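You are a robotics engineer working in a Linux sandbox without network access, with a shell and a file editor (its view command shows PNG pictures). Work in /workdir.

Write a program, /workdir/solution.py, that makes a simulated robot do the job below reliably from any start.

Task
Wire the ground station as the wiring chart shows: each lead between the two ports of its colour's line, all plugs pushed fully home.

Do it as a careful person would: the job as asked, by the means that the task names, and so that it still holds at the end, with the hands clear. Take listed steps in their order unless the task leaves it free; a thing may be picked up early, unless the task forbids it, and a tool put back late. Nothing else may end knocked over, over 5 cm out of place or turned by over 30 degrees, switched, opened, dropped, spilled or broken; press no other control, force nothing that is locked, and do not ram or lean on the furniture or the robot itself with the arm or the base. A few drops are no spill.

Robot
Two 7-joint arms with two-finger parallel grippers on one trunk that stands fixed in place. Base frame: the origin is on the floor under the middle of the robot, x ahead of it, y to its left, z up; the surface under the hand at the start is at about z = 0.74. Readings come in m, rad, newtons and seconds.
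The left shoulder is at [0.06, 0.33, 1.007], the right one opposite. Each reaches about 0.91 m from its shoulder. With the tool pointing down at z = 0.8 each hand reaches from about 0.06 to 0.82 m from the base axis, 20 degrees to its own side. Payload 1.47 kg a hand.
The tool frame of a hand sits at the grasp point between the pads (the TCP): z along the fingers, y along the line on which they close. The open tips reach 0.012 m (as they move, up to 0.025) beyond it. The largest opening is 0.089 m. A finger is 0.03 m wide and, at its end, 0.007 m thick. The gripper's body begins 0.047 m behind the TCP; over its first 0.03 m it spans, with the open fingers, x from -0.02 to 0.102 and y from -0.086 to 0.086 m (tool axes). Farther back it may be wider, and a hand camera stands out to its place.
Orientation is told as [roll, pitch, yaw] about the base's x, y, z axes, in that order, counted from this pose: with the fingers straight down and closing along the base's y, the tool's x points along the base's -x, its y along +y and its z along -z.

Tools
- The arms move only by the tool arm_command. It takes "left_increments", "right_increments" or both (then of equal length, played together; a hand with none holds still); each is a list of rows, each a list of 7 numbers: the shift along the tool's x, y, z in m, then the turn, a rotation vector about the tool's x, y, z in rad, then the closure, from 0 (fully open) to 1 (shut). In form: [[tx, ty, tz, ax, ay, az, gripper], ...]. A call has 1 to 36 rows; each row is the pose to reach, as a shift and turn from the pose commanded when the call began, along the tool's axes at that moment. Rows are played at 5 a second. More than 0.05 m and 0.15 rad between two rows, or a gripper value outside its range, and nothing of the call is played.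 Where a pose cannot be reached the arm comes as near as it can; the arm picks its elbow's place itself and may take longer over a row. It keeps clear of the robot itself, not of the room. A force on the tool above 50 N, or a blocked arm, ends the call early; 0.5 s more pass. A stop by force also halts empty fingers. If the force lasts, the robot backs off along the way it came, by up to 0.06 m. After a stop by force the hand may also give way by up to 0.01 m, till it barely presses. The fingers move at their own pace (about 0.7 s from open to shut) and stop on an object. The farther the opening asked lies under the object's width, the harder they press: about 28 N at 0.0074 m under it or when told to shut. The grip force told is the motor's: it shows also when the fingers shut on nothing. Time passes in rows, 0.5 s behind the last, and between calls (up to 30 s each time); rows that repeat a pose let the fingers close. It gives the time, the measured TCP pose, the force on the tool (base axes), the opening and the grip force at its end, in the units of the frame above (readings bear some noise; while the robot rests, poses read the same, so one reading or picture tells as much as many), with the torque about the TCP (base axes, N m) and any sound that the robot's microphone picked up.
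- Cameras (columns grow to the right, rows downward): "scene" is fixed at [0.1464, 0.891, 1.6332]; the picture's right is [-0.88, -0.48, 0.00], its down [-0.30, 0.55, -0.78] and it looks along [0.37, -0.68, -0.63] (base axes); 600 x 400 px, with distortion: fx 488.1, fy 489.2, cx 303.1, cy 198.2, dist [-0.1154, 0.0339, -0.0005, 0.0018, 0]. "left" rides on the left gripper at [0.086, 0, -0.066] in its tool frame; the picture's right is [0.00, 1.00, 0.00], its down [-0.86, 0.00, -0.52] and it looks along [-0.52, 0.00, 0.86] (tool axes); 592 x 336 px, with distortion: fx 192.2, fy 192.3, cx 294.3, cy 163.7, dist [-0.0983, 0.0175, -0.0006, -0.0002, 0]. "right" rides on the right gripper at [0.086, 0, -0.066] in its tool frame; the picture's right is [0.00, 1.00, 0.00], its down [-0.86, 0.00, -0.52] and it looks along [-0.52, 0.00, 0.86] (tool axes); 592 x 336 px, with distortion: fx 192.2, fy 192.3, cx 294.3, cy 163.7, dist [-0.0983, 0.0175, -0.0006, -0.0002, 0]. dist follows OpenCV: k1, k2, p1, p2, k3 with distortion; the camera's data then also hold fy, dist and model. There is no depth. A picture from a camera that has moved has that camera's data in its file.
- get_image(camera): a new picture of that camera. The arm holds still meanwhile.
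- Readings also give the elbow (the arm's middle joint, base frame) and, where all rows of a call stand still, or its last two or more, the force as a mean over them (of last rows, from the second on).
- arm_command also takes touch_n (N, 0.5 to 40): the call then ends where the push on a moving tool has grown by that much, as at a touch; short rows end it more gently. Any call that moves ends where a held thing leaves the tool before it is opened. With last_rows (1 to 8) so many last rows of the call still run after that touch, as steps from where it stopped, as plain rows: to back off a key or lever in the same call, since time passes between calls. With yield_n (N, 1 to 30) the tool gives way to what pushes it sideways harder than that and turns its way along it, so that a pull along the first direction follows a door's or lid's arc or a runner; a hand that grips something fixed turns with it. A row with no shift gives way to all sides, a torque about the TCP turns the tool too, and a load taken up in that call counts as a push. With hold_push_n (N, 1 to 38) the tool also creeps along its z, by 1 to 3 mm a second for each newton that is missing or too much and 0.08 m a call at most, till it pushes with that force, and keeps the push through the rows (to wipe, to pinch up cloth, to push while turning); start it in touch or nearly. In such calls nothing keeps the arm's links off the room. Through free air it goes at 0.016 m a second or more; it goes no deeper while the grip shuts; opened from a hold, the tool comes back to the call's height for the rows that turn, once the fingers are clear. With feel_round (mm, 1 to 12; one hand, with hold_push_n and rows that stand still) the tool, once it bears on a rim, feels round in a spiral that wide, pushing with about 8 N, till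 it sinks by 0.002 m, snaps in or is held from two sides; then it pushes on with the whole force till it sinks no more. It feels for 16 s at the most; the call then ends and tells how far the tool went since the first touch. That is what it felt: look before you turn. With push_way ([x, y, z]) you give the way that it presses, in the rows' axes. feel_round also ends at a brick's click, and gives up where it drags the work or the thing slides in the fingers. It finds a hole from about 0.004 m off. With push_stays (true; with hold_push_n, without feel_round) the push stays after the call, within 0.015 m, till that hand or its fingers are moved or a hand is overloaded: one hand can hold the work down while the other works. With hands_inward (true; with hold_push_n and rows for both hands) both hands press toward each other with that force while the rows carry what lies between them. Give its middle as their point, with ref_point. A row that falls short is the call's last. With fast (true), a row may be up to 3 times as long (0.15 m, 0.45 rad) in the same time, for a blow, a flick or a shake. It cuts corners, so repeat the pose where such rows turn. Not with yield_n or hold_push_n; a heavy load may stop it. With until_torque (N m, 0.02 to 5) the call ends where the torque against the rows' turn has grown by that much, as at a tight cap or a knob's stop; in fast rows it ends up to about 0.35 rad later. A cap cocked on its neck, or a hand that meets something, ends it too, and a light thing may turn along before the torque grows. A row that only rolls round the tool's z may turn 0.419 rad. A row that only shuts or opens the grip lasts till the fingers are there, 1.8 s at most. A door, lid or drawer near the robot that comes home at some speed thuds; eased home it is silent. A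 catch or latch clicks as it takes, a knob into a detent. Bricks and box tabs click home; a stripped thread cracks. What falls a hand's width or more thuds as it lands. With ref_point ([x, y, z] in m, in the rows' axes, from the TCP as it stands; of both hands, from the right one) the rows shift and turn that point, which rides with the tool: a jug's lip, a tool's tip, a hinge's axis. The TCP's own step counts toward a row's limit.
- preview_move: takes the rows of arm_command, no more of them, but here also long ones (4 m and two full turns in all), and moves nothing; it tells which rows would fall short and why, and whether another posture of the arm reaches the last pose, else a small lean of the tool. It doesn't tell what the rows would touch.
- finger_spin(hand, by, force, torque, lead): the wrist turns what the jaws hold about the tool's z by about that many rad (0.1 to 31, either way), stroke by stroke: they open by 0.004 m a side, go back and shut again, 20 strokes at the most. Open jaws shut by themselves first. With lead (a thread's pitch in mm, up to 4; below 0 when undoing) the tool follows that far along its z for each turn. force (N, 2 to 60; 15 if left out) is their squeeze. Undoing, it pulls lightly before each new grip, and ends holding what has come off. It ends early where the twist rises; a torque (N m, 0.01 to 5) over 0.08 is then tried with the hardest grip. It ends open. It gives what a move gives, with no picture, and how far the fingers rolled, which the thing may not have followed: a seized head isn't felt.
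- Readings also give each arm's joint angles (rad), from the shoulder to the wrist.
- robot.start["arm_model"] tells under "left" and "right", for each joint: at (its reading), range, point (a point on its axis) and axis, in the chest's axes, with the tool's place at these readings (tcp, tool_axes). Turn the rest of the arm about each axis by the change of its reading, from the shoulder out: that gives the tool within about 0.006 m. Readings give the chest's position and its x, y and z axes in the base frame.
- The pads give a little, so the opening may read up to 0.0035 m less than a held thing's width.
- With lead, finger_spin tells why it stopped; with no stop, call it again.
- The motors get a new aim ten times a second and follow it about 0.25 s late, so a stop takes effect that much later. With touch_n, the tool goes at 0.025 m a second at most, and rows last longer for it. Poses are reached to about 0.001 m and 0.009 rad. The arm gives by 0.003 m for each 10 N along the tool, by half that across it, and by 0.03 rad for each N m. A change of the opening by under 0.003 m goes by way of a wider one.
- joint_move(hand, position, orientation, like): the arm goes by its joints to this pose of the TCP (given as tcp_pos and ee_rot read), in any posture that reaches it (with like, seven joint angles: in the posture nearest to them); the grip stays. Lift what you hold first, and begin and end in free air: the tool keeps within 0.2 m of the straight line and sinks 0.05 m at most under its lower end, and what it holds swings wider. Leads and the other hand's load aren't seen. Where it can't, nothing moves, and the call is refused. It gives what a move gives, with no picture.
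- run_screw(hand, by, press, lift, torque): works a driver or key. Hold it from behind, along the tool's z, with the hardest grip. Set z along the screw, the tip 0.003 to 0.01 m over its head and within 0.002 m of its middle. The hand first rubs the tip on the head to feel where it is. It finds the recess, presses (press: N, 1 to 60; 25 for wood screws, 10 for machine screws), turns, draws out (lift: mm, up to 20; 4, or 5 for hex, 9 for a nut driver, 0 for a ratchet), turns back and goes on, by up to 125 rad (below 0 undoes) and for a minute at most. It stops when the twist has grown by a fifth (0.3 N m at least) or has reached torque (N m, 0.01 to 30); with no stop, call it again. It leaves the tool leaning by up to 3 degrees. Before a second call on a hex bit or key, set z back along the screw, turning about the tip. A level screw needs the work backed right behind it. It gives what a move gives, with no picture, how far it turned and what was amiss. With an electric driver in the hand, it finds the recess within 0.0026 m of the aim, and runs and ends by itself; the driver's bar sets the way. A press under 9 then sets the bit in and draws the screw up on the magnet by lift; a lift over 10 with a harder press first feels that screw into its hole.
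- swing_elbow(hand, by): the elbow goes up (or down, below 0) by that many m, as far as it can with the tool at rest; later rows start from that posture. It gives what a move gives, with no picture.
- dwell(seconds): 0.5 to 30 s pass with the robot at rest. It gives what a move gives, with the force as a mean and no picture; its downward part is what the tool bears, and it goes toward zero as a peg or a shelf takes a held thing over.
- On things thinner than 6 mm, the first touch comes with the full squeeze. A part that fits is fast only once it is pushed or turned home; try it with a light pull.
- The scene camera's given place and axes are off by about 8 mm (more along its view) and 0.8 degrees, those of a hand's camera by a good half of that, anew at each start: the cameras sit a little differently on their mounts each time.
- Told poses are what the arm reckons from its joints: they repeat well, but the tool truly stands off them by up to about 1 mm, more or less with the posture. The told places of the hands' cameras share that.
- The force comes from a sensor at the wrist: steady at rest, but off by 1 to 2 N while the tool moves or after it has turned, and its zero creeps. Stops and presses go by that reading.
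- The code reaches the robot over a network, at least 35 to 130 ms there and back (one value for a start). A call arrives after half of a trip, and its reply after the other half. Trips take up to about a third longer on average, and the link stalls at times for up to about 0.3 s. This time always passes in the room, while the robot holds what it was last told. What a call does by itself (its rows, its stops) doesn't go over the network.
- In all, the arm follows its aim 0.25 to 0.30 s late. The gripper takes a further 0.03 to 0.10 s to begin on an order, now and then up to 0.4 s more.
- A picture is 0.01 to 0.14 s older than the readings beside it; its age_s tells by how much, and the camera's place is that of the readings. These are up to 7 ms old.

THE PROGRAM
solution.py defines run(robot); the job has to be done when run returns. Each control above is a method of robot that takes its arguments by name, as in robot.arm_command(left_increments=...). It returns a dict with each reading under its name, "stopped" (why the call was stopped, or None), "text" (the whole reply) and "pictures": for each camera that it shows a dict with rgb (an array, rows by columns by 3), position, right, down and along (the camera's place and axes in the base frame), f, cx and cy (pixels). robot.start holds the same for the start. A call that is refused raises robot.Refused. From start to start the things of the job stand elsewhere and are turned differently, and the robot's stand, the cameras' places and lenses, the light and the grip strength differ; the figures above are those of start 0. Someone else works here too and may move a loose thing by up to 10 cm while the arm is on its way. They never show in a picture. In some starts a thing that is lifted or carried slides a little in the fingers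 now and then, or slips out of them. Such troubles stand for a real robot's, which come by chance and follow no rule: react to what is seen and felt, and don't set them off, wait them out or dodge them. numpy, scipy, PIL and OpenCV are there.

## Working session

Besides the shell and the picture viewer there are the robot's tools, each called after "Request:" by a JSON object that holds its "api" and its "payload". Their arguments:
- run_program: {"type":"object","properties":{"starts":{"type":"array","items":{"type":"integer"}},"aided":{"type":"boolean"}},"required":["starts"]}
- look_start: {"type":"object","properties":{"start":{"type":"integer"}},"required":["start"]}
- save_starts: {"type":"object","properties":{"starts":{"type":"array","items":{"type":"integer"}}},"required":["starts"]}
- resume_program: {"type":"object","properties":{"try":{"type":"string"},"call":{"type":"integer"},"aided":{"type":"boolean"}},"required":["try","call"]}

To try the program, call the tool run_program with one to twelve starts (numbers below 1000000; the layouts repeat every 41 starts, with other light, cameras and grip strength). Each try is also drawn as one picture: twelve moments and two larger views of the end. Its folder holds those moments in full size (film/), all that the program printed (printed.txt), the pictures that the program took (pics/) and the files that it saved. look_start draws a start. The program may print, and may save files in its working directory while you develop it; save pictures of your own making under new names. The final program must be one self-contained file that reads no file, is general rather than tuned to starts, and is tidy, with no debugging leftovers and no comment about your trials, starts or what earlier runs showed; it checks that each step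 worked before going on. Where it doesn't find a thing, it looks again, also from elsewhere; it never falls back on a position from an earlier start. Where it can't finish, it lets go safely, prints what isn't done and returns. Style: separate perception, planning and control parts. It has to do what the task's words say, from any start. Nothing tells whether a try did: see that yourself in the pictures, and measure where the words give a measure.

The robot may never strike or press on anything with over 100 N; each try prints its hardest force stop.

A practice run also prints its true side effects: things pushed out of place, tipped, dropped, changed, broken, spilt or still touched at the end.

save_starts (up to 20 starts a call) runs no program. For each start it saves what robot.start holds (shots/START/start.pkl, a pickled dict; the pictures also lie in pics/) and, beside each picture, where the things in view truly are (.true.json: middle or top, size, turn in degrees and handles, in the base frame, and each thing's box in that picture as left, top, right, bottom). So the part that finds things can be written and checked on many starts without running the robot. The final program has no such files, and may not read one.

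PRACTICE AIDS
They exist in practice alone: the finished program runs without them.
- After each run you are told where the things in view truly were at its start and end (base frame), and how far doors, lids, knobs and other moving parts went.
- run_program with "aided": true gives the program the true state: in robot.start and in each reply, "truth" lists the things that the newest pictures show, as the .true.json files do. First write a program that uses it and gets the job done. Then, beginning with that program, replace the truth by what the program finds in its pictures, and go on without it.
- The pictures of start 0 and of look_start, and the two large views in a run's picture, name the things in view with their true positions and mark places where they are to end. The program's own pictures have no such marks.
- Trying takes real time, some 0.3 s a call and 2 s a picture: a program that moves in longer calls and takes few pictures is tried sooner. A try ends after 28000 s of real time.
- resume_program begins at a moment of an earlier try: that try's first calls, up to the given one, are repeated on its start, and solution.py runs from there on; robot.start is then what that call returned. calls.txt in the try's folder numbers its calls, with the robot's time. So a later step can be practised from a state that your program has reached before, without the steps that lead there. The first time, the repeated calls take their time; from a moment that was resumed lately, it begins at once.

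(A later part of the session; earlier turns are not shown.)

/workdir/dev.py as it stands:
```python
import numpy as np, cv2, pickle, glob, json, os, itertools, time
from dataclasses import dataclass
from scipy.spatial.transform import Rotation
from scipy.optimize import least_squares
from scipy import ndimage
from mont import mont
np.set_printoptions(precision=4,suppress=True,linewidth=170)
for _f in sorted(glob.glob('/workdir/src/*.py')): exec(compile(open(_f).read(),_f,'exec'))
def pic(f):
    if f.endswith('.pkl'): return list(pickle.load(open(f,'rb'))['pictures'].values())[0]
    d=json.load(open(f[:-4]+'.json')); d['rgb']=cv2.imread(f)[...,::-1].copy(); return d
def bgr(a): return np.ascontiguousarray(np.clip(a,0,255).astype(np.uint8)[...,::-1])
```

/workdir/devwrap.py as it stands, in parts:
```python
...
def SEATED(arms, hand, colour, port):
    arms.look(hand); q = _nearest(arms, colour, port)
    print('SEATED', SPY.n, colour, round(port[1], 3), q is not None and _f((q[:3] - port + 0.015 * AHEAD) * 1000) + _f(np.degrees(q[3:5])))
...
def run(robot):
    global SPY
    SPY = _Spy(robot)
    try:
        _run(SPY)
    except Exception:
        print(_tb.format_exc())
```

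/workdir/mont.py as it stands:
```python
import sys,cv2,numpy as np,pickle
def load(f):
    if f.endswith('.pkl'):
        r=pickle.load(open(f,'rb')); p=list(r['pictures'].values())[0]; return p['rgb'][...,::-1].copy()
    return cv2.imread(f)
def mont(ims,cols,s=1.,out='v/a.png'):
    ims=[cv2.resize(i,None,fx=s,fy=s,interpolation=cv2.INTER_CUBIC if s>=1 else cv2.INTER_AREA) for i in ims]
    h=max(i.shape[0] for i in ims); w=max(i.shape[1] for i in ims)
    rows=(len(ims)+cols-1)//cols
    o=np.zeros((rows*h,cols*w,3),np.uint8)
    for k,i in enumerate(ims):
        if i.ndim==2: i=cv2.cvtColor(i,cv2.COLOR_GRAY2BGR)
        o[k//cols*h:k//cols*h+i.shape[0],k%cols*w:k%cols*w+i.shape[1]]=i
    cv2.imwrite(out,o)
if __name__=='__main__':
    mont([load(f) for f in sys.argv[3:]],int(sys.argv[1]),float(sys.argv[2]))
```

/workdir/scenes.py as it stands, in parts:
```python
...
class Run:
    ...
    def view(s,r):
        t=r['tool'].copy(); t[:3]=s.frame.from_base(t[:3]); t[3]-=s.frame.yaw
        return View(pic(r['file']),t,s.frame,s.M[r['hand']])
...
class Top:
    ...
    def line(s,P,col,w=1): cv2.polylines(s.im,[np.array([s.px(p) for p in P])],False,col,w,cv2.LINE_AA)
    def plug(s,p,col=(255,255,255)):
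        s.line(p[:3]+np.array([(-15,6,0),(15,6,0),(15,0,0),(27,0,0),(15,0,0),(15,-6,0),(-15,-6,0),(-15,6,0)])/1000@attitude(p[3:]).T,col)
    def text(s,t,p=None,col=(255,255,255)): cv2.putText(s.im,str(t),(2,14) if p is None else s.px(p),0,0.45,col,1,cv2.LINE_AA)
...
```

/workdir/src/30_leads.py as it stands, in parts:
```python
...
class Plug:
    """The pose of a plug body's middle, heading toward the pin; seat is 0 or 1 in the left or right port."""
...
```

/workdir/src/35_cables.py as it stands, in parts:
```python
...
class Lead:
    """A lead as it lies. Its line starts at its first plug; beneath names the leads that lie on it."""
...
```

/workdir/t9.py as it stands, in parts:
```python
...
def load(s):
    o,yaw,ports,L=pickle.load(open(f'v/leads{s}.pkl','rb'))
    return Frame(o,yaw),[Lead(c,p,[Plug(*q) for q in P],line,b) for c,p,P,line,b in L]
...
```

```bash
cd /workdir; cat src/60_looking.py src/70_handling.py src/80_job.py
```

```text
# ============================================================================ control: looking


def look_with_both(arms, left_pose, middle):
    """Takes a view with each hand, at poses that mirror each other about the line y = middle."""
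    goals = {hand: shifted(left_pose * [1, side, 1, side, 1, side], middle * LEFT) for hand, side in SIDE.items()}
    if arms.play({hand: [goal] for hand, goal in goals.items()}, rest=2):
        for hand, goal in goals.items():
            arms.play({hand: [goal]}, rest=2)
    return [(hand, arms.look(hand)) for hand in HANDS]


def survey_ports(arms):
    """Finds the ports, calibrates the hand cameras on them and sets the station's frame."""

    def sighted(left_pose, middle):
        return [(hand, view, find_rings(view)) for hand, view in look_with_both(arms, left_pose, middle)]

    for ahead, middle, farther in ((0.40, 0.0, 0.0), (0.44, 0.06, 0.02), (0.37, -0.06, -0.015)):
        rings = sighted(pose([ahead, 0.19, TOLD_TABLE + 0.24], 0, 0.45), middle)
        for back, aside, *angles in ((0.10, 0.15, 0, 0.55, 0), (0.10, 0.2, 0, 0.5, 0.25), (0.12, 0.22, -0.45, 0.3, 0),
                                     (0.10, 0.2, 0, 0.5, -0.25), (0.12, 0.19, 0.45, 0.35, 0)):
            row = ring_row([place for _, _, places in rings for place in places], 1)
            print("rough row", len(row), [len(places) for _, _, places in rings])  #DEV
            if len(row) < 3:
                break
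            rings += sighted(pose([np.median(row[:, 0]) - back - farther, aside, TOLD_TABLE + 0.115], *angles),
                             row[[0, -1], 1].mean())
        measured = measure_ports(rings)
        if measured:
            mounts, ports = measured
            print("mounts", {hand: mount.round(5).tolist() for hand, mount in mounts.items()})  #DEV
            print("ports", ports.round(5).tolist())  #DEV
            arms.calibrate(station_frame(ports), mounts)
            return arms.frame.from_base(ports)
    raise Setback("the row of ports was not found")


def read_chart(arms, ports):
    """For each colour, its left and its right port."""
    readings = []
    for back, aside, height in ((0.06, 0.16, 0.30), (0.03, 0.15, 0.33), (0.09, 0.2, 0.32), (0.04, 0.22, 0.28)):
        for _, view in look_with_both(arms, pose([-back, aside, height], -0.15, 0.95), 0.0):
            readings += chart_readings(view, ports)
        wiring = agreed_wiring(readings)
        print("chart", Counter(readings))  #DEV
        if wiring:
            return {colour: ports[np.array(wiring) == colour] for colour in COLOURS}
    raise Setback("the wiring chart could not be read")


def overview(arms, offset=0.0):
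    """Sights of the whole mat; offset moves all viewpoints."""
    for hand in HANDS:
        arms.set_opening(hand, WORK_OPENING)
    return [Sight(view)
            for back, tilt, middle in ((0.11, 0.1, 0.09), (0.28, -0.1, 0.09), (0.28, -0.1, -0.09), (0.11, 0.1, -0.09))
            for _, view in look_with_both(arms, pose([-back, 0.18, 0.18], 0, tilt), middle + offset)]


def look_closely(arms, hand, colour, plug):
    """The plug as it lies now, seen from three places near it."""
    sights = []
    for ahead, aside, up in ((0.03, 0.07, 0.115), (0.03, -0.07, 0.115), (-0.035, 0, 0.075)):
        place = Frame(plug.pose[:3], plug.pose[3]).to_base([ahead, SIDE[hand] * aside, up])
        tool = pose(np.minimum(place, [-0.06, 1, 1]), plug.pose[3], TILT)
        while not clear_of_devices(shifted(tool, 0.01 * AHEAD)):
            tool = shifted(tool, -0.005 * AHEAD)
        arms.play({hand: [tool]}, rest=2)
        sights.append(Sight(arms.look(hand)))
    seen = fit_plug(sights, colour, plug.pose)
    print("CLOSE", colour, plug.pose, round(plug.likeness, 2), seen.pose, round(seen.likeness, 2))  #DEV
    if seen.likeness < 0.6 * plug.likeness or length(seen.tail - plug.tail) > 0.008:
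        raise Setback(f"the {colour} plug is no longer where it was seen")
    return seen


def confirm_cable(arms, hand, lead, point):
    """Checks from where the hand is that the cable still runs through point as it did."""
    near = lead.line[length(lead.line - point) < 0.06]
    around = 0.002 * np.array(list(product((-1, 0, 1), repeat=3)))
    strengths = Sight(arms.look(hand)).strength_at(lead.colour, near[:, None] + around).max(1)
    print("CONFIRM", lead.colour, np.isfinite(strengths).mean(), known_mean(strengths.clip(0, 0.6)) / 0.6)  #DEV
    if np.isfinite(strengths).any() and known_mean(strengths.clip(0, 0.6)) < 0.4:
        raise Setback(f"the {lead.colour} lead is no longer where it was seen")
# ============================================================================ control: handling

PLUG_WIDTHS, CABLE_WIDTHS = (0.0105, 0.0135), (0.0015, 0.0052)
PROBE_FORCE, SEATING_FORCE = 6, 17
PROBE_OFFSETS = 0.002 * np.array([(0, 0, 0), (0, 0, 1), (0, 0, -1), (0, 1, 0), (0, -1, 0), (0, 0, 2), (0, 0, -2),
                                  (0, 1, 1), (0, -1, 1), (0, 1, -1), (0, -1, -1)])


def holds(arms, hand, widths):
    return widths[0] < arms.width(hand) < widths[1]


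def take_hold(arms, hand, tool, widths, overshoot):
    """Feels the way down to a grasp, or a little beyond it, and shuts the fingers on something of that width."""
    arms.move(hand, [shifted(tool, 0.045 * UP), shifted(tool, 0.017 * UP)], stride=0.025)
    if arms.feel(hand, shifted(tool, -overshoot * UP), 3, 0.0025):
        if arms.aim[hand][2] > tool[2] + 0.0025:
            raise Setback("a finger came down on something")
        arms.move(hand, [shifted(arms.aim[hand], 0.0008 * UP)])
    arms.grip(hand, 0)
    if not holds(arms, hand, widths):
        width = arms.width(hand)
        arms.grip(hand, WORK_OPENING)
        raise Setback(f"the fingers shut to {width * 1000:.1f} mm")


def carry(arms, hand, path, widths, stride):
    arms.move(hand, path, stride=stride, rest=1)
    if not holds(arms, hand, widths):
        raise Setback("the lead slipped out of the fingers")


def let_go(arms, hand):
    arms.grip(hand, WORK_OPENING)
    arms.play({hand: [shifted(arms.aim[hand], 0.05 * UP - 0.02 * np.sin(arms.aim[hand][4]) * heading(arms.aim[hand][3]))]},
              stride=0.02)


def set_down(arms, hand):
    """Lowers whatever the hand holds onto the table, away from the devices, and lets go."""
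    if arms.width(hand) > CABLE_WIDTHS[0]:
        tool = arms.aim[hand]
        back = np.clip(tool[0] - 0.6 * tool[2], min(tool[0], 0.03 - MAT_DEPTH), -0.11) - tool[0]
        arms.play({hand: [held_back(tool, 0.09), at_height(shifted(tool, back * AHEAD), 0.05)]},
                  stride=0.02)
        arms.feel(hand, at_height(arms.aim[hand], 0.031), 3, 0.004)
    let_go(arms, hand)


def nearest_hands(arms, point):
    return sorted(HANDS, key=lambda hand: -SIDE[hand] * arms.frame.to_base(point)[1])


def shift_lead(arms, lead, leads, spot):
    """Lifts a lead by its cable, carries it hanging and lays it down at spot; False if that is beyond reach."""
    options = []
    for rank, hand in enumerate(nearest_hands(arms, (lead.line.mean(0) + spot[:3]) / 2)):
        for side in (SIDE[hand], -SIDE[hand]):
            paths = [(grasp, [shifted(grasp.tool(side), 0.07 * UP), grasp.tool(side)] + hoist_path(grasp, side)
                      + laying_path(grasp, side, spot)) for grasp in cable_grasps(lead, leads)]
            options += [(hand, path, grasp, grasp.cost + 0.15 * rank + 0.3 * (side != SIDE[hand])) for grasp, path in paths
                        if clear_of_devices(path[1]) and all(within_reach(arms.frame, hand, tool, 0.015) for tool in path)][:7:3]
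    choice = arms.choose(sorted(options, key=lambda option: option[3]))
    if not choice:
        return False
    hand, path, grasp, _ = choice
    print("SHIFT", lead.colour, hand, path[1], grasp.offset, spot)  #DEV
    arms.move(hand, path[:1], rest=2)
    confirm_cable(arms, hand, lead, grasp.point)
    take_hold(arms, hand, path[1], CABLE_WIDTHS, 0.006)
    carry(arms, hand, path[2:6], CABLE_WIDTHS, 0.02)
    SNAP(hand)  #DEV
    carry(arms, hand, path[6:8], CABLE_WIDTHS, 0.025)
    carry(arms, hand, path[8:-1], CABLE_WIDTHS, 0.02)
    arms.feel(hand, path[-1], 3, 0.004)
    let_go(arms, hand)
    return True


class HeldPlug:
    """A plug in a hand."""

    def __init__(self, arms, hand, colour, plug):
        self.arms, self.hand, self.colour = arms, hand, colour
        lying = resting(look_closely(arms, hand, colour, plug))
        take_hold(arms, hand, plug_grasp(lying), PLUG_WIDTHS, 0.0015)
        tool = arms.measured(hand)
        self.offset = (lying[:3] - tool[:3]) @ tool_axes(tool) * [1, 0, 1]
        self.tilt = tool[4] - lying[4]
        INHAND(self, "gripped")  #DEV

    def tool_at(self, middle):
        return pose_carrying(self.offset, middle, 0, self.tilt)

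    def bring(self, middle):
        """Carries the plug over everything on the table, to end heading for the ports."""
        start, goal = self.arms.aim[self.hand], self.tool_at(middle)
        aloft = [at_height(held_back(tool, 0.085), 0.095) for tool in (start, goal)]
        carry(self.arms, self.hand, aloft + [goal], PLUG_WIDTHS, 0.022)

    def insert(self, port):
        """Finds the hole by touch and pushes the plug in; returns the gap that is left, None if it did not enter."""
        arms, hand, pin = self.arms, self.hand, PIN_LENGTH[self.colour]
        home = self.tool_at(port - BODY_LENGTH / 2 * AHEAD)
        self.bring(port - 0.055 * AHEAD)
        INHAND(self, "brought", port)  #DEV
        for offset in PROBE_OFFSETS:
            start = shifted(home, offset - (pin + 0.005) * AHEAD)
            arms.settle(hand, [start], 0.01)
            arms.move(hand, [start])
            for force, depth in ((PROBE_FORCE, 0.002), (SEATING_FORCE, 0.012)):
                arms.feel(hand, shifted(home, offset + depth * AHEAD), force, 0.0014)
                gap = home[0] - arms.measured(hand)[0]
                print("PUSH", offset * 1000, force, round(gap * 1000, 1), arms.heard)  #DEV
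                if gap > pin - 0.001:
                    break
            if "snap" in arms.heard or gap < pin - 0.004:
                return gap
            if not holds(arms, hand, PLUG_WIDTHS):
                raise Setback("the plug slipped out of the fingers")
            arms.move(hand, [start], stride=0.005)
        return None


def press_home(arms, hand, port, gap=0.0):
    """Grips a plug that stands about gap out of its port and pushes it; returns how far it went in."""
    tool = plug_grasp(pose(port - (BODY_LENGTH / 2 + max(gap, 0.004)) * AHEAD - 0.003 * UP))
    take_hold(arms, hand, tool, PLUG_WIDTHS, 0)
    start = arms.measured(hand)[0]
    arms.feel(hand, shifted(arms.aim[hand], 0.02 * AHEAD), SEATING_FORCE, 0.0014)
    travel = arms.measured(hand)[0] - start
    print("PRESS", port, round(travel * 1000, 1), arms.heard)  #DEV
    let_go(arms, hand)
    return travel


def plug_options(arms, plug, goals):
    """The ways to take a plug to one of the goals, each a pair of a hand and the plug's place."""
    grasp = plug_grasp(resting(plug))
    return [(hand, [shifted(grasp, 0.09 * UP), grasp, at_height(grasp, 0.095), at_height(end, 0.095), end], place)
            for hand, place in goals for end in [plug_grasp(pose(place))]
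            if within_reach(arms.frame, hand, grasp, 0.015) and within_reach(arms.frame, hand, end, 0.015)]


def plug_in(arms, colour, plug, port):
    """Puts a loose plug in a port; False if no hand reaches both."""
    choice = arms.choose(plug_options(arms, plug, [(hand, port - 0.01 * AHEAD) for hand in
                                                   nearest_hands(arms, (plug.pose[:3] + port) / 2 + 0.1 * plug.pose[3] * LEFT)]))
    if not choice:
        return False
    hand = choice[0]
    gap = HeldPlug(arms, hand, colour, plug).insert(port)
    if gap is None:
        raise Setback(f"the {colour} plug did not go into its port")
    snapped = "snap" in arms.heard
    let_go(arms, hand)
    for _ in range(3):
        if snapped and gap < 0.002:
            break
        travel = press_home(arms, hand, port, gap)
        gap, snapped = gap - travel, travel < 0.001 or "snap" in arms.heard
    SEATED(arms, hand, colour, port)  #DEV
    return True


def free_plug(arms, lead, leads, plug, port):
    """Moves a plug that cannot be taken straight to its port to a better place; False if there is no way."""
    place = free_place(lead, port, leads, lambda place: any(
        within_reach(arms.frame, hand, plug_grasp(place)) and within_reach(arms.frame, hand, plug_grasp(pose(port)))
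        for hand in HANDS))
    if place is None:
        return False
    options = []
    for grasp in cable_grasps(lead, leads)[::-1]:
        rest = CABLE_LENGTH / 2 - grasp.offset + 0.02
        if length(grasp.hoist - plug.tail) < 0.02 and len(options) < 8:
            for hand, side in product(nearest_hands(arms, grasp.point), (1, -1)):
                tool = grasp.tool(side)
                end = pose([place[0] - rest, place[1], FINGER_REACH + 0.004], tool[3] - bearing(plug.pose[:3] - grasp.point))
                path = [shifted(tool, 0.07 * UP), tool, shifted(tool, (0.03 + rest) * UP), shifted(end, (0.03 + rest) * UP),
                        shifted(end, 0.012 * UP), end]
                if all(clear_of_devices(tool) and within_reach(arms.frame, hand, tool, 0.015) for tool in path):
                    options.append((hand, path, grasp))
    choice = arms.choose(options)
    if not choice:
        return False
    hand, path, grasp = choice
    print("FREE", lead.colour, hand, path[1], path[-1])  #DEV
    arms.move(hand, path[:1], rest=2)
    confirm_cable(arms, hand, lead, grasp.point)
    take_hold(arms, hand, path[1], CABLE_WIDTHS, 0.006)
    carry(arms, hand, path[2:-1], CABLE_WIDTHS, 0.02)
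    arms.feel(hand, path[-1], 3, 0.004)
    let_go(arms, hand)
    return True
# ============================================================================ control: the job

MOST_ROUNDS = 30


class Job:
    """Looks, takes one step, and looks again, until all plugs are home."""

    def __init__(self, arms):
        self.arms = arms
        self.wiring = {}
        self.seats = {colour: set() for colour in COLOURS}
        self.pressed = set()
        self.toil = Counter()

    def work(self):
        self.arms.come_home()
        self.wiring = read_chart(self.arms, survey_ports(self.arms))
        for number in range(MOST_ROUNDS):
            leads = self.look(number)
            if not self.undone():
                return
            try:
                if any(len(lead.seats) < 2 for lead in leads):
                    self.pressed.clear()
                    self.take_step(leads)
                else:
                    self.press_all()
            except Setback as setback:
                print(f"Setback: {setback}.")
                self.let_go()

    def undone(self):
        return [f"the {colour} lead's {side} plug is not " + ("pressed home" if seat in self.seats[colour] else "plugged in")
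                for colour in COLOURS for seat, side in enumerate(HANDS) if (colour, seat) not in self.pressed]

    def let_go(self):
        for hand in HANDS:
            if self.arms.closure[hand] == 1:
                set_down(self.arms, hand)

    def look(self, number):
        """The leads as they lie; where one is not seen whole, it also looks from other places."""
        self.arms.come_home()
        sights = []
        for offset in np.array([0.0, 0.045]) - 0.015 * (number % 3):
            sights += overview(self.arms, offset)
            leads = find_leads(sights, self.wiring, self.seats)
            SEEN(self, number, leads)  #DEV
            if sum(len(lead.plugs) for lead in leads) == PORT_COUNT:
                break
        for lead in leads:
            self.seats[lead.colour] = set(lead.seats)
        self.pressed = {(colour, seat) for colour, seat in self.pressed if seat in self.seats[colour]}
        return leads

    def take_step(self, leads):
        agenda = Agenda(leads, self.arms.frame, self.toil)
        for _ in range(8):
            step = agenda.next_step()
            colour = step.lead.colour
            if step.spot is not None:
                self.toil[colour, "shift"] += 0.15
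                if shift_lead(self.arms, step.lead, leads, SPOTS[step.spot]):
                    self.toil[colour, "plug"] = 0
                    return
                agenda.bar(step)
                continue
            port = step.lead.ports[step.seat]
            self.toil[colour, "plug"] += 1
            if not hindrances(step.plug, step.lead, leads) and plug_in(self.arms, colour, step.plug, port):
                self.seats[colour].add(step.seat)
                self.toil[colour, "plug"] = 0
                return
            if step.lead.seats and free_plug(self.arms, step.lead, leads, step.plug, port):
                return

    def press_all(self):
        """Presses each plug once more, since a tug on its cable may have drawn it out a little."""
        arms = self.arms
        ends = [(colour, seat) for colour in COLOURS for seat in self.seats[colour] if (colour, seat) not in self.pressed]
        hand = None
        for colour, seat in sorted(ends, key=lambda end: self.wiring[end[0]][end[1], 1]):
            port = self.wiring[colour][seat]
            tool = plug_grasp(pose(port - 0.015 * AHEAD))
            path = [shifted(tool, 0.05 * UP - 0.01 * AHEAD), tool]
            hands = nearest_hands(arms, port)
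            if hand != hands[0] or not arms.can_reach(hand, path):
                if hand:
                    arms.play({hand: [shifted(arms.aim[hand], 0.04 * UP - 0.07 * AHEAD)]})
                path.insert(0, shifted(tool, 0.08 * UP - 0.07 * AHEAD))
                choice = arms.choose([(hand, path) for hand in hands])
                if not choice:
                    raise Setback("a port is beyond reach")
                hand = choice[0]
            arms.move(hand, path[:-1])
            SEATED(arms, hand, colour, port)  #DEV
            if any(press_home(arms, hand, port) < 0.0015 for _ in range(3)):
                self.pressed.add((colour, seat))
            SEATED(arms, hand, colour, port)  #DEV


def run(robot):
    job = Job(Arms(robot))
    try:
        job.work()
    except (Setback, robot.Refused) as setback:
        print(f"Stopped: {setback}.")
    job.let_go()
    job.arms.come_home()
    print("Not done: " + "; ".join(job.undone()) + "." if job.undone() else "All leads are wired as the chart shows.")
```

```bash
cd /workdir; cat devwrap.py; cat > brief.sh <<'EOF'
#!/bin/bash
# usage: brief.sh run [full]
f=runs/$1/log.txt
if [ "$2" == "full" ]; then
grep -E '^(ROUND|AGENDA|SHIFT|FREE|Setback|Stopped|Not done|All leads|SEATED|PRESS|Traceback|  File|[A-Za-z]*Error|The )' $f | cut -c1-${3:-170}
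else
echo "$1 rounds $(grep -c '^ROUND' $f) last $(grep '^ROUND' $f | tail -1 | cut -d' ' -f2) shifts $(grep -c '^SHIFT' $f) free $(grep -c '^FREE' $f) pushes $(grep -c '^PUSH' $f) presses $(grep -c '^PRESS' $f)"
grep -E '^(Setback|Stopped|Not done|All leads|Traceback|  File|[A-Za-z]*Error|The )' $f | cut -c1-170 | uniq -c
fi
EOF
chmod +x brief.sh; for s in 0 2 3 4; do ./brief.sh 013_start$s; done
```

```text
import time as _time, pickle as _pickle, json as _json, traceback as _tb
_log = open('log.txt', 'w')
_truth = open('truth.jsonl', 'w')
np.set_printoptions(precision=4, suppress=True, linewidth=200)
def print(*a):
    _log.write(' '.join(str(x) for x in a) + '\n'); _log.flush()
class _Spy:
    def __init__(s, robot):
        s._r = robot; s.start = robot.start; s.Refused = robot.Refused; s.n = 0; s.truth = robot.start.get('truth'); s.t0 = _time.time()
    def __getattr__(s, name):
        f = getattr(s._r, name)
        def call(**kw):
            s.n += 1
            r = f(**kw)
            if r.get('truth'): s.truth = r['truth']
            rec = {k: v for k, v in r.items() if k not in ('pictures', 'text')}
            _truth.write(_json.dumps({'n': s.n, 'call': name, 'kw': {k: v for k, v in kw.items() if 'incre' not in k}, **rec}, default=str) + '\n'); _truth.flush()
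            if name == 'get_image':
                p = dict(r['pictures'][kw['camera']]); rgb = p.pop('rgb')
                print(f'  #{s.n} image {kw["camera"]} {p["position"]}')
            elif name == 'preview_move':
                print(f'  #{s.n} preview {list(kw)[0][:5]} {r["text"][:200]}')
            else:
                hs = [h for h in HANDS if h + '_increments' in kw or kw.get('hand') == h]
                print(f'  #{s.n} {name[:3]} t={r["time"]} real={_time.time()-s.t0:.0f}', *[f'{h[0]} {r[h+"_tcp_pos"]} {r[h+"_ee_rot"]} F{r[h+"_force"]} w{r[h+"_width"]} e{r[h+"_elbow"][2]:.2f}'.replace(', ', ',') for h in hs], {k: v for k, v in kw.items() if 'incre' not in k} or '', r.get('heard') or '', (r['stopped'] or '')[:110], ' '.join(l[:150] for l in r['text'].split('\n') if 'short' in l))
            return r
        return call
def _true(arms, colour=None):
    out = []
    for t in SPY.truth or []:
        if 'plug' in t['name'] and 'yaw' in t and colour in (None, t['name'].split()[0]):
            c = t['name'].split()[0]; a = [wrapped(np.radians(t['yaw'] + 90) - arms.frame.yaw), np.radians(t.get('tilt', 0) - 90), 0]
            out.append((c, pose(arms.frame.from_base(t['centre']) - attitude(a)[:, 0] * PIN_LENGTH[c] / 2, *a)))
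    return out
def _nearest(arms, colour, p):
    T = [q for _, q in _true(arms, colour)]
    return min(T, key=lambda q: length(q[:3] - p)) if T else None
def _f(v): return '[' + ' '.join('%.1f' % x for x in v) + ']'
def SNAP(hand): SPY.get_image(camera='scene')
def INHAND(held, tag, port=None):
    arms = held.arms; v = arms.look(held.hand); t = v.tool; p = t[:3] + tool_axes(t) @ held.offset; q = _nearest(arms, held.colour, p); ring = ''
    if port is not None:
        px = ring_near(v, port)
        if px is not None: r = v.rays(px); ring = 'ring' + _f((v.position + r * (port[0] - v.position[0]) / r[0] - port)[1:] * 1000)
    print('INHAND', held.colour, held.hand, tag, q is not None and _f((q[:3] - p) @ attitude([t[3], 0, 0]) * 1000) + _f(np.degrees([q[3] - t[3], q[4] - t[4] + held.tilt])), ring)
    print('held', [SPY.n, held.colour, tag, held.offset.tolist(), float(held.tilt)])
def SEATED(arms, hand, colour, port):
    arms.look(hand); q = _nearest(arms, colour, port)
    print('SEATED', SPY.n, colour, round(port[1], 3), q is not None and _f((q[:3] - port + 0.015 * AHEAD) * 1000) + _f(np.degrees(q[3:5])))
def SEEN(job, number, leads):
    print('ROUND', number, SPY.n, *[f'{l.colour}{l.seats}{len(l.loose)}/{run_along(l.line)[-1]:.2f}' + ''.join('<' + c[:3] for c in l.beneath) for l in leads])
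    _pickle.dump((job.arms.frame.origin, job.arms.frame.yaw, (SPY.n, dict(job.toil), {c: set(s) for c, s in job.seats.items()}), [(l.colour, l.ports, [(p.pose, p.likeness, p.seat) for p in l.plugs], l.line, l.beneath) for l in leads]), open(f'leads{number}.pkl', 'wb'))
_run = run
def run(robot):
    global SPY
    SPY = _Spy(robot)
    try:
        _run(SPY)
    except Exception:
        print(_tb.format_exc())
013_start0 rounds 19 last 18 shifts 7 free 0 pushes 21 presses 11
      1 Setback: the left hand fell short.
      1 All leads are wired as the chart shows.
013_start2 rounds 24 last 22 shifts 11 free 0 pushes 20 presses 10
      1 Setback: a finger came down on something.
      1 All leads are wired as the chart shows.
013_start3 rounds 31 last 28 shifts 12 free 2 pushes 26 presses 10
      1 Setback: the black plug is no longer where it was seen.
      1 Setback: a finger came down on something.
      1 All leads are wired as the chart shows.
013_start4 rounds 21 last 20 shifts 8 free 0 pushes 20 presses 10
      1 Setback: the left hand fell short.
      1 All leads are wired as the chart shows.
```

```bash
cd /workdir; ./brief.sh 013_start3 full 150; cat scenes.py | head -80
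```

```text
ROUND 0 37 red[]2/0.39 yellow[]2/0.39 green[]2/0.39 blue[]2/0.38 black[]2/0.39
AGENDA 9.74 black:(-0.340,-0.22,0.0) red:seat0 yellow:(-0.315,-0.08,0.0) yellow:seat1 black:(-0.340,-0.12,0.4) green:(-0.285,-0.16,0.0) blue:(-0.340,0
SHIFT black right [-0.3007  0.1083  0.0244 -1.6769  0.      0.    ] 0.0 [-0.34 -0.22  0.    0.    0.    0.  ]
ROUND 1 69 red[]2/0.39 yellow[]2/0.39 green[]2/0.39 blue[]2/0.39<bla black[]2/0.39
AGENDA 6.98 red:seat0 yellow:(-0.315,-0.06,0.0) yellow:seat1 black:(-0.340,-0.12,0.4) green:(-0.285,-0.16,0.0) blue:(-0.340,0.26,0.0) green:seat0 blue
SEATED 92 red 0.149 [0.9 0.1 -0.2][0.9 0.0]
ROUND 2 107 red[0]1/0.39 yellow[]2/0.39 green[]2/0.39 blue[]2/0.39<bla black[]2/0.39
AGENDA 6.75 red:seat1 yellow:(-0.315,-0.06,0.0) yellow:seat1 black:(-0.340,-0.12,0.4) green:(-0.285,-0.16,0.0) blue:(-0.340,0.26,0.0) green:seat0 blue
SEATED 130 red 0.075 [0.8 0.2 -0.1][-0.1 0.0]
ROUND 3 145 red[0, 1]0/0.39 yellow[]2/0.39 green[]2/0.39 blue[]2/0.39<bla black[]2/0.39
AGENDA 6.75 yellow:(-0.315,-0.06,0.0) yellow:seat1 black:(-0.340,-0.12,0.4) green:(-0.285,-0.16,0.0) blue:(-0.340,0.26,0.0) green:seat0 blue:seat0 bla
SHIFT yellow right [-0.3645 -0.1049  0.0244 -1.5537  0.      0.    ] 0.0 [-0.315 -0.06   0.     0.     0.     0.   ]
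ROUND 4 176 red[0, 1]0/0.39 yellow[]2/0.39 green[]2/0.38 blue[]2/0.39<bla black[]2/0.39
AGENDA 5.76 yellow:seat1 black:(-0.340,-0.12,0.4) green:(-0.285,-0.16,0.0) blue:(-0.340,0.26,0.0) green:seat0 blue:seat0 black:seat0
SEATED 199 yellow -0.081 [0.6 0.4 -0.3][-0.1 1.0]
ROUND 5 214 red[0, 1]0/0.39 yellow[1]1/0.39 green[]2/0.39 blue[]2/0.38<bla black[]2/0.39
AGENDA 5.75 yellow:seat0 black:(-0.340,-0.12,0.4) green:(-0.285,-0.16,0.0) blue:(-0.340,0.26,0.0) green:seat0 blue:seat0 black:seat0
SEATED 237 yellow 0.225 [1.0 0.1 -0.2][-0.1 0.0]
ROUND 6 252 red[0, 1]0/0.39<yel yellow[0, 1]0/0.39 green[]2/0.39 blue[]2/0.39<bla black[]2/0.39
AGENDA 5.55 black:(-0.340,-0.12,0.4) green:(-0.285,-0.16,0.0) blue:(-0.340,0.26,0.0) green:seat0 blue:seat0 black:seat0
SHIFT black right [-0.3404 -0.2192  0.0255 -1.6055  0.      0.    ] 0.0 [-0.34 -0.12  0.    0.4   0.    0.  ]
ROUND 7 284 red[0, 1]0/0.39<yel yellow[0, 1]0/0.39 green[]2/0.38 blue[]2/0.39 black[]2/0.38
AGENDA 4.79 green:(-0.315,-0.14,0.0) blue:(-0.340,0.26,0.0) blue:seat0 green:(-0.315,-0.22,0.0) green:seat0 black:seat0
SHIFT green right [-0.3285  0.3091  0.0254 -2.062   0.      0.    ] 0.0 [-0.315 -0.14   0.     0.     0.     0.   ]
ROUND 8 316 red[0, 1]0/0.39<yel yellow[0, 1]0/0.39 green[]2/0.39 blue[]2/0.38 black[]2/0.39<gre
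AGENDA 4.65 blue:(-0.340,0.26,0.0) blue:seat0 green:(-0.315,-0.22,0.0) green:seat0 black:(-0.340,-0.12,0.4) black:seat0
SHIFT blue right [-0.2815 -0.2493  0.0248 -1.7227  0.      0.    ] 0.0 [-0.34  0.26  0.    0.    0.    0.  ]
ROUND 9 349 red[0, 1]0/0.39<yel yellow[0, 1]0/0.39 green[]2/0.39 blue[]2/0.39 black[]2/0.39<gre
AGENDA 3.66 green:(-0.315,-0.22,0.0) green:seat0 blue:seat0 black:(-0.340,-0.12,0.4) black:seat0
SHIFT green right [-0.3156 -0.1734  0.0255 -0.5793  0.      0.    ] 0.038599999999999995 [-0.315 -0.22   0.     0.     0.     0.   ]
ROUND 10 381 red[0, 1]0/0.39<yel yellow[0, 1]0/0.39 green[]2/0.39 blue[]2/0.39 black[]2/0.39
AGENDA 1.61 green:seat0 blue:seat0 black:seat0
SEATED 404 green -0.125 [0.6 0.3 -0.2][-0.1 0.0]
ROUND 11 419 red[0, 1]0/0.39<yel yellow[0, 1]0/0.39 green[0]1/0.39 blue[]2/0.39 black[]2/0.39<gre
AGENDA 1.11 green:seat1 black:seat0 blue:seat0
SEATED 442 green -0.221 [0.4 0.1 -0.1][-0.1 0.0]
ROUND 12 457 red[0, 1]0/0.39<yel yellow[0, 1]0/0.39 green[0, 1]0/0.39 blue[]2/0.40 black[]2/0.39
AGENDA 0.37 blue:seat0 black:seat0
SEATED 481 blue 0.269 [1.1 0.0 -0.2][-0.1 1.0]
ROUND 13 496 red[0, 1]0/0.39<yel yellow[0, 1]0/0.39 green[0, 1]0/0.39 blue[0]1/0.39 black[]2/0.38
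AGENDA 0.2 blue:seat1 black:seat0
SEATED 519 blue 0.031 [0.8 0.2 -0.1][-0.1 1.0]
ROUND 14 534 red[0, 1]0/0.39<yel<blu yellow[0, 1]0/0.39<blu green[0, 1]0/0.39 blue[0, 1]0/0.39 black[]2/0.39
AGENDA 0.23 black:seat0
SEATED 558 black -0.013 [0.6 0.2 -0.2][-0.1 2.0]
ROUND 15 573 red[0, 1]0/0.39<yel<blu yellow[0, 1]0/0.39<blu<bla green[0, 1]0/0.39 blue[0, 1]0/0.39 black[0]1/0.39
AGENDA 0.0 black:seat1
FREE black right [-0.1494  0.0176  0.0255 -0.5025  0.      0.    ] [-0.2422 -0.2689  0.0295  0.7031  0.      0.    ]
ROUND 16 603 red[0, 1]0/0.39<yel<blu yellow[0, 1]0/0.39<blu green[0, 1]0/0.39<bla blue[0, 1]0/0.39 black[]2/0.35
AGENDA 1.96 black:(-0.340,-0.10,0.4) black:seat0
SHIFT black right [-0.2344 -0.3359  0.0255 -2.1932  0.      0.    ] 0.01930000000000002 [-0.34 -0.1   0.    0.4   0.    0.  ]
ROUND 17 635 red[0, 1]0/0.39<yel<blu yellow[0, 1]0/0.39<blu green[0, 1]0/0.39<bla blue[0, 1]0/0.39 black[]1/0.39
ROUND 17 647 red[0, 1]0/0.39<yel<blu yellow[0, 1]0/0.39<blu green[0, 1]0/0.39<bla blue[0, 1]0/0.39 black[]2/0.44
AGENDA 9.09 black:seat0
Setback: the black plug is no longer where it was seen.
ROUND 18 672 red[0, 1]0/0.39<yel<blu yellow[0, 1]0/0.40<blu<red green[0, 1]0/0.39<bla blue[0, 1]0/0.39 black[]2/0.39<gre
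AGENDA 19.73 black:seat0
SEATED 699 black -0.013 [1.0 -1.6 0.0][21.9 0.0]
ROUND 19 714 red[0, 1]0/0.39<yel<blu yellow[0, 1]0/0.39<blu<bla green[0, 1]0/0.39 blue[0, 1]0/0.39 black[0]1/0.35
AGENDA 0.0 black:seat1
FREE black right [-0.068  -0.0145  0.0255  0.2059  0.      0.    ] [-0.165  -0.2689  0.0295  2.6856  0.      0.    ]
ROUND 20 746 red[0, 1]0/0.39<yel<blu yellow[0, 1]0/0.39<blu green[0, 1]0/0.39<bla blue[0, 1]0/0.39 black[]2/0.36
AGENDA 3.75 black:(-0.340,-0.10,0.4) black:seat0
SHIFT black right [-0.1217 -0.2512  0.0255  0.5759  0.      0.    ] 0.12866666666666668 [-0.34 -0.1   0.    0.4   0.    0.  ]
ROUND 21 780 red[0, 1]0/0.39<yel<blu yellow[0, 1]0/0.39<blu green[0, 1]0/0.39 blue[0, 1]0/0.39 black[]1/0.22
ROUND 21 792 red[0, 1]0/0.39<yel<blu yellow[0, 1]0/0.40<blu<red green[0, 1]0/0.39 blue[0, 1]0/0.39 black[]1/0.22
AGENDA 2.1 black:(-0.340,-0.10,0.4) black:seat0
SHIFT black right [-0.2533 -0.105   0.0255  0.6325  0.      0.    ] 0.0 [-0.34 -0.1   0.    0.4   0.    0.  ]
ROUND 22 824 red[0, 1]0/0.39<yel<blu yellow[0, 1]0/0.39<blu green[0, 1]0/0.39 blue[0, 1]0/0.39 black[]2/0.38
AGENDA 2.1 black:(-0.340,-0.10,0.4) black:seat0
SHIFT black right [-0.3136 -0.0301  0.0255 -2.1966  0.      0.    ] 0.006433333333333332 [-0.34 -0.1   0.    0.4   0.    0.  ]
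ROUND 23 856 red[0, 1]0/0.39<yel<blu yellow[0, 1]0/0.39<blu green[0, 1]0/0.39 blue[0, 1]0/0.39 black[]2/0.53
AGENDA 2.5 black:(-0.340,-0.10,0.4) black:seat0
SHIFT black right [-0.3236 -0.0608  0.0255  1.1003  0.      0.    ] 0.012866666666666663 [-0.34 -0.1   0.    0.4   0.    0.  ]
Setback: a finger came down on something.
ROUND 24 879 red[0, 1]0/0.39<yel<blu yellow[0, 1]0/0.39<blu green[0, 1]0/0.39 blue[0, 1]0/0.39 black[]2/0.52
AGENDA 2.71 black:(-0.340,-0.10,0.4) black:seat0
SHIFT black right [-0.3157 -0.0763  0.0255  1.1219  0.      0.    ] 0.01930000000000002 [-0.34 -0.1   0.    0.4   0.    0.  ]
ROUND 25 911 red[0, 1]0/0.39<yel<blu yellow[0, 1]0/0.39<blu green[0, 1]0/0.39 blue[0, 1]0/0.39 black[]2/0.38
AGENDA 0.24 black:seat0
SEATED 934 black -0.013 [5.4 5.2 0.1][-88.1 -1.0]
ROUND 26 949 red[0, 1]0/0.39<yel<blu yellow[0, 1]0/0.39<blu<bla green[0, 1]0/0.39 blue[0, 1]0/0.39 black[0]1/0.38<blu
AGENDA 0.0 black:seat1
SEATED 980 black -0.269 [3.9 4.8 -1.5][-83.1 4.0]
ROUND 27 995 red[0, 1]0/0.39<yel<blu yellow[0, 1]0/0.39<blu<bla green[0, 1]0/0.39<bla blue[0, 1]0/0.39 black[0, 1]0/0.39
SEATED 1001 black -0.269 [3.9 4.8 -1.5][-83.1 4.0]
PRESS [-0.     -0.2689  0.034 ] 0.3 
SEATED 1008 black -0.269 [7.5 4.4 -1.4][-113.1 3.0]
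SEATED 1011 green -0.221 [0.4 0.1 -0.1][-0.1 0.0]
PRESS [ 0.0001 -0.2211  0.034 ] 0.4 
SEATED 1018 green -0.221 [0.4 0.1 -0.1][-0.1 0.0]
SEATED 1021 green -0.125 [0.6 0.3 -0.2][-0.1 0.0]
PRESS [ 0.     -0.1254  0.034 ] 0.4 
SEATED 1028 green -0.125 [0.6 0.3 -0.2][-0.1 0.0]
SEATED 1031 yellow -0.081 [0.6 0.4 -0.1][-0.1 0.0]
PRESS [ 0.0001 -0.0814  0.034 ] 0.2 
SEATED 1038 yellow -0.081 [0.6 0.4 -0.3][-0.1 1.0]
SEATED 1041 black -0.013 [5.0 5.2 0.1][-83.1 -1.0]
PRESS [ 0.0002 -0.0133  0.0339] 0.4 
SEATED 1048 black -0.013 [0.6 0.2 0.0][-0.1 0.0]
SEATED 1051 blue 0.031 [0.8 0.2 -0.1][-0.1 1.0]
PRESS [0.0001 0.0307 0.0339] 0.1 
SEATED 1058 blue 0.031 [0.8 0.2 -0.0][-0.1 0.0]
SEATED 1061 red 0.075 [0.8 0.2 -0.1][-0.1 0.0]
PRESS [0.     0.0747 0.034 ] 0.2 
SEATED 1068 red 0.075 [0.8 0.2 -0.1][-0.1 0.0]
SEATED 1075 red 0.149 [0.9 0.1 -0.2][0.9 0.0]
PRESS [0.     0.1487 0.034 ] 0.2 
SEATED 1082 red 0.149 [0.9 0.1 -0.3][0.9 1.0]
SEATED 1085 yellow 0.225 [1.0 0.1 -0.2][-0.1 0.0]
PRESS [0.0001 0.2249 0.034 ] 0.2 
SEATED 1092 yellow 0.225 [1.0 -0.0 -0.3][0.9 1.0]
SEATED 1095 blue 0.269 [1.1 0.0 -0.2][-0.1 1.0]
PRESS [-0.      0.2689  0.034 ] 0.5 
SEATED 1102 blue 0.269 [1.1 -0.0 -0.2][0.9 1.0]
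ROUND 28 1117 red[0, 1]0/0.39<yel<blu yellow[0, 1]0/0.39<blu<bla green[0, 1]0/0.39<bla blue[0, 1]0/0.39 black[0, 1]0/0.38
All leads are wired as the chart shows.
from dev import *
import sys
def logval(d,key):
    for l in open(d+'/log.txt'):
        if l.startswith(key+' '): return eval(l[len(key)+1:])
def load_run(d):
    F=sorted(glob.glob(d+'/pics/*.png'),key=lambda f:int(os.path.basename(f).split('_')[0]))
    F=[f for f in F if not os.path.basename(f).startswith('000_')]
    out=[];last=None
    for l in map(json.loads,open(d+'/truth.jsonl')):
        if 'left_tcp_pos' in l: last=l
        if l['call']=='get_image' and len(out)<len(F):
            h=l['kw']['camera']; r=dict(n=l['n'],hand=h,file=F[len(out)],truth=l.get('truth'))
            if h!='scene':
                ro,pi,ya=last[h+'_ee_rot']; r.update(tool=pose(last[h+'_tcp_pos'],ya,-pi,ro),width=last[h+'_width'])
            out.append(r)
    return out
class Run:
    def __init__(s,d):
        d=s.d=d if '/' in d else 'runs/'+d; s.R=load_run(d); s.N={r['n']:r for r in s.R}
        P=logval(d,'ports')
        if P is None: s.frame=Frame(); s.M={h:np.zeros(6) for h in HANDS}
        else:
            s.frame=station_frame(np.array(P)); s.ports=s.frame.from_base(P); s.M={k:np.array(v) for k,v in logval(d,'mounts').items()}
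    def view(s,r):
        t=r['tool'].copy(); t[:3]=s.frame.from_base(t[:3]); t[3]-=s.frame.yaw
        return View(pic(r['file']),t,s.frame,s.M[r['hand']])
    def truth(s,rs):
        out=[]
        for r in rs:
            for t in r['truth'] or []:
                if 'plug' in t['name'] and 'yaw' in t:
                    c=t['name'].split()[0]; a=[wrapped(np.radians(t['yaw']+90)),np.radians(t.get('tilt',0)-90),0]
                    p=pose(s.frame.from_base(t['centre'])-attitude(a)[:,0]*PIN_LENGTH[c]/2,*a)
                    if all(length(p[:3]-q[:3])>0.003 for _,q in out): out.append((c,p))
        return out
PAL=dict(zip(COLOURS,[(0,0,255),(0,220,255),(0,200,0),(255,60,0),(0,0,0)]))
class Top:
    def __init__(s,res=0.001,x=(0.02,-0.42),y=(0.4,-0.4),views=()):
        s.res,s.x,s.y=res,x[0],y[0]
        Y,X=np.meshgrid(np.arange(y[0],y[1],-res),np.arange(x[0],x[1],-res)); P=np.stack([X,Y,0*X+0.004],-1); acc=np.full(P.shape,190e-9);W=np.full(X.shape,1e-9)
        for v in views:
            px=v.project(P); w=(v.inside(px)&(px[...,1]<176+np.maximum(abs(px[...,0]-294)-50,0)*0.7))/(length(P-v.position)/0.4)**30
            acc=acc+sample(v.rgb,px)*w[...,None]; W=W+w
        s.im=bgr(acc/W[...,None])
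    def px(s,p): return (int(round((s.y-p[1])/s.res)),int(round((s.x-p[0])/s.res)))
    def beads(s,B,c):
        for b in B:
            cv2.circle(s.im,s.px(b),max(int(b[3]/s.res),1),PAL[c],-1 if b[2]<0.010 else 1)
    def line(s,P,col,w=1): cv2.polylines(s.im,[np.array([s.px(p) for p in P])],False,col,w,cv2.LINE_AA)
    def plug(s,p,col=(255,255,255)):
        s.line(p[:3]+np.array([(-15,6,0),(15,6,0),(15,0,0),(27,0,0),(15,0,0),(15,-6,0),(-15,-6,0),(-15,6,0)])/1000@attitude(p[3:]).T,col)
    def text(s,t,p=None,col=(255,255,255)): cv2.putText(s.im,str(t),(2,14) if p is None else s.px(p),0,0.45,col,1,cv2.LINE_AA)
def perr(c,p,T):
    q=[q for k,q in T if k==c]
    if not q: return None
    q=min(q,key=lambda q:length(q[:3]-p[:3])); return np.r_[(p[:3]-q[:3])@attitude([q[3],0,0])*1000,np.degrees(wrapped(p[3:5]-q[3:5])),np.degrees(q[4])]
```

```bash
cd /workdir; cat dev.py; cat > show.py <<'EOF'
"""show.py run rounds... -> v/a.png : top mosaics with what the program believed"""
from scenes import *
import pickle
def load_leads(run,k):
    o,yaw,(n,toil,seats),L=pickle.load(open(f'{run.d}/leads{k}.pkl','rb'))
    return n,Counter(toil),seats,[Lead(c,ports,[Plug(*p) for p in plugs],line,ben) for c,ports,plugs,line,ben in L]
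def round_views(run,n):
    rs=[r for r in run.R if n-11<=r['n']<=n and r['hand']!='scene']
    return rs
def tile(run,k,res=0.0013,draw=True):
    n,toil,seats,leads=load_leads(run,k); rs=round_views(run,n)
    T=Top(res=res,x=(0.02,-0.42),y=(0.4,-0.4),views=[run.view(r) for r in rs])
    if draw:
        for l in leads:
            T.line(l.line,(255,255,255))
            for p in l.plugs: T.plug(p.pose,(255,0,255))
    T.text(f'{run.d[5:]} r{k} #{n}',col=(0,0,255))
    return T.im
if __name__=='__main__':
    ims=[]
    for a in sys.argv[1:]:
        if 'start' in a: run=Run(a)
        else: ims.append(tile(run,int(a.rstrip('n')),draw=not a.endswith('n')))
    c=2 if len(ims)>1 else 1
    while len(ims)%c: ims.append(ims[0]*0)
    cv2.imwrite('v/a.png',np.vstack([np.hstack(ims[i:i+c]) for i in range(0,len(ims),c)]))
EOF
python3 show.py 013_start3 14 15 16 17 18 19; awk '/^ROUND 25/,/^ROUND 27/' runs/013_start3/log.txt | grep -E '^(PUSH|CLOSE|INHAND)'
```

```text
import numpy as np, cv2, pickle, glob, json, os, itertools, time
from dataclasses import dataclass
from scipy.spatial.transform import Rotation
from scipy.optimize import least_squares
from scipy import ndimage
from mont import mont
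np.set_printoptions(precision=4,suppress=True,linewidth=170)
for _f in sorted(glob.glob('/workdir/src/*.py')): exec(compile(open(_f).read(),_f,'exec'))
def pic(f):
    if f.endswith('.pkl'): return list(pickle.load(open(f,'rb'))['pictures'].values())[0]
    d=json.load(open(f[:-4]+'.json')); d['rgb']=cv2.imread(f)[...,::-1].copy(); return d
def bgr(a): return np.ascontiguousarray(np.clip(a,0,255).astype(np.uint8)[...,::-1])
CLOSE black [-0.2432 -0.0554  0.0064  1.0404 -0.0021 -0.1535] 0.72 [-0.2434 -0.055   0.0077  1.0062 -0.1273 -0.0019] 0.49
INHAND black right gripped [6.3 4.3 0.8][-92.8 -2.7] 
INHAND black right brought [5.9 4.6 0.6][-93.2 -2.7] ring[0.2 1.6]
PUSH [0. 0. 0.] 6 6.6 
PUSH [0. 0. 0.] 17 0.1 snap
CLOSE black [-0.1782 -0.1097  0.0052 -0.3684 -0.001   0.0063] 0.46 [-0.1773 -0.1098  0.004  -0.3731 -0.0599  0.0455] 0.56
INHAND black right gripped [5.7 5.4 2.2][-87.1 7.0] 
INHAND black right brought [5.9 4.4 2.8][-88.2 7.1] 
PUSH [0. 0. 0.] 6 9.7 
PUSH [0. 0. 2.] 6 9.9 
PUSH [ 0.  0. -2.] 6 5.7 
PUSH [ 0.  0. -2.] 17 0.7 snap
```

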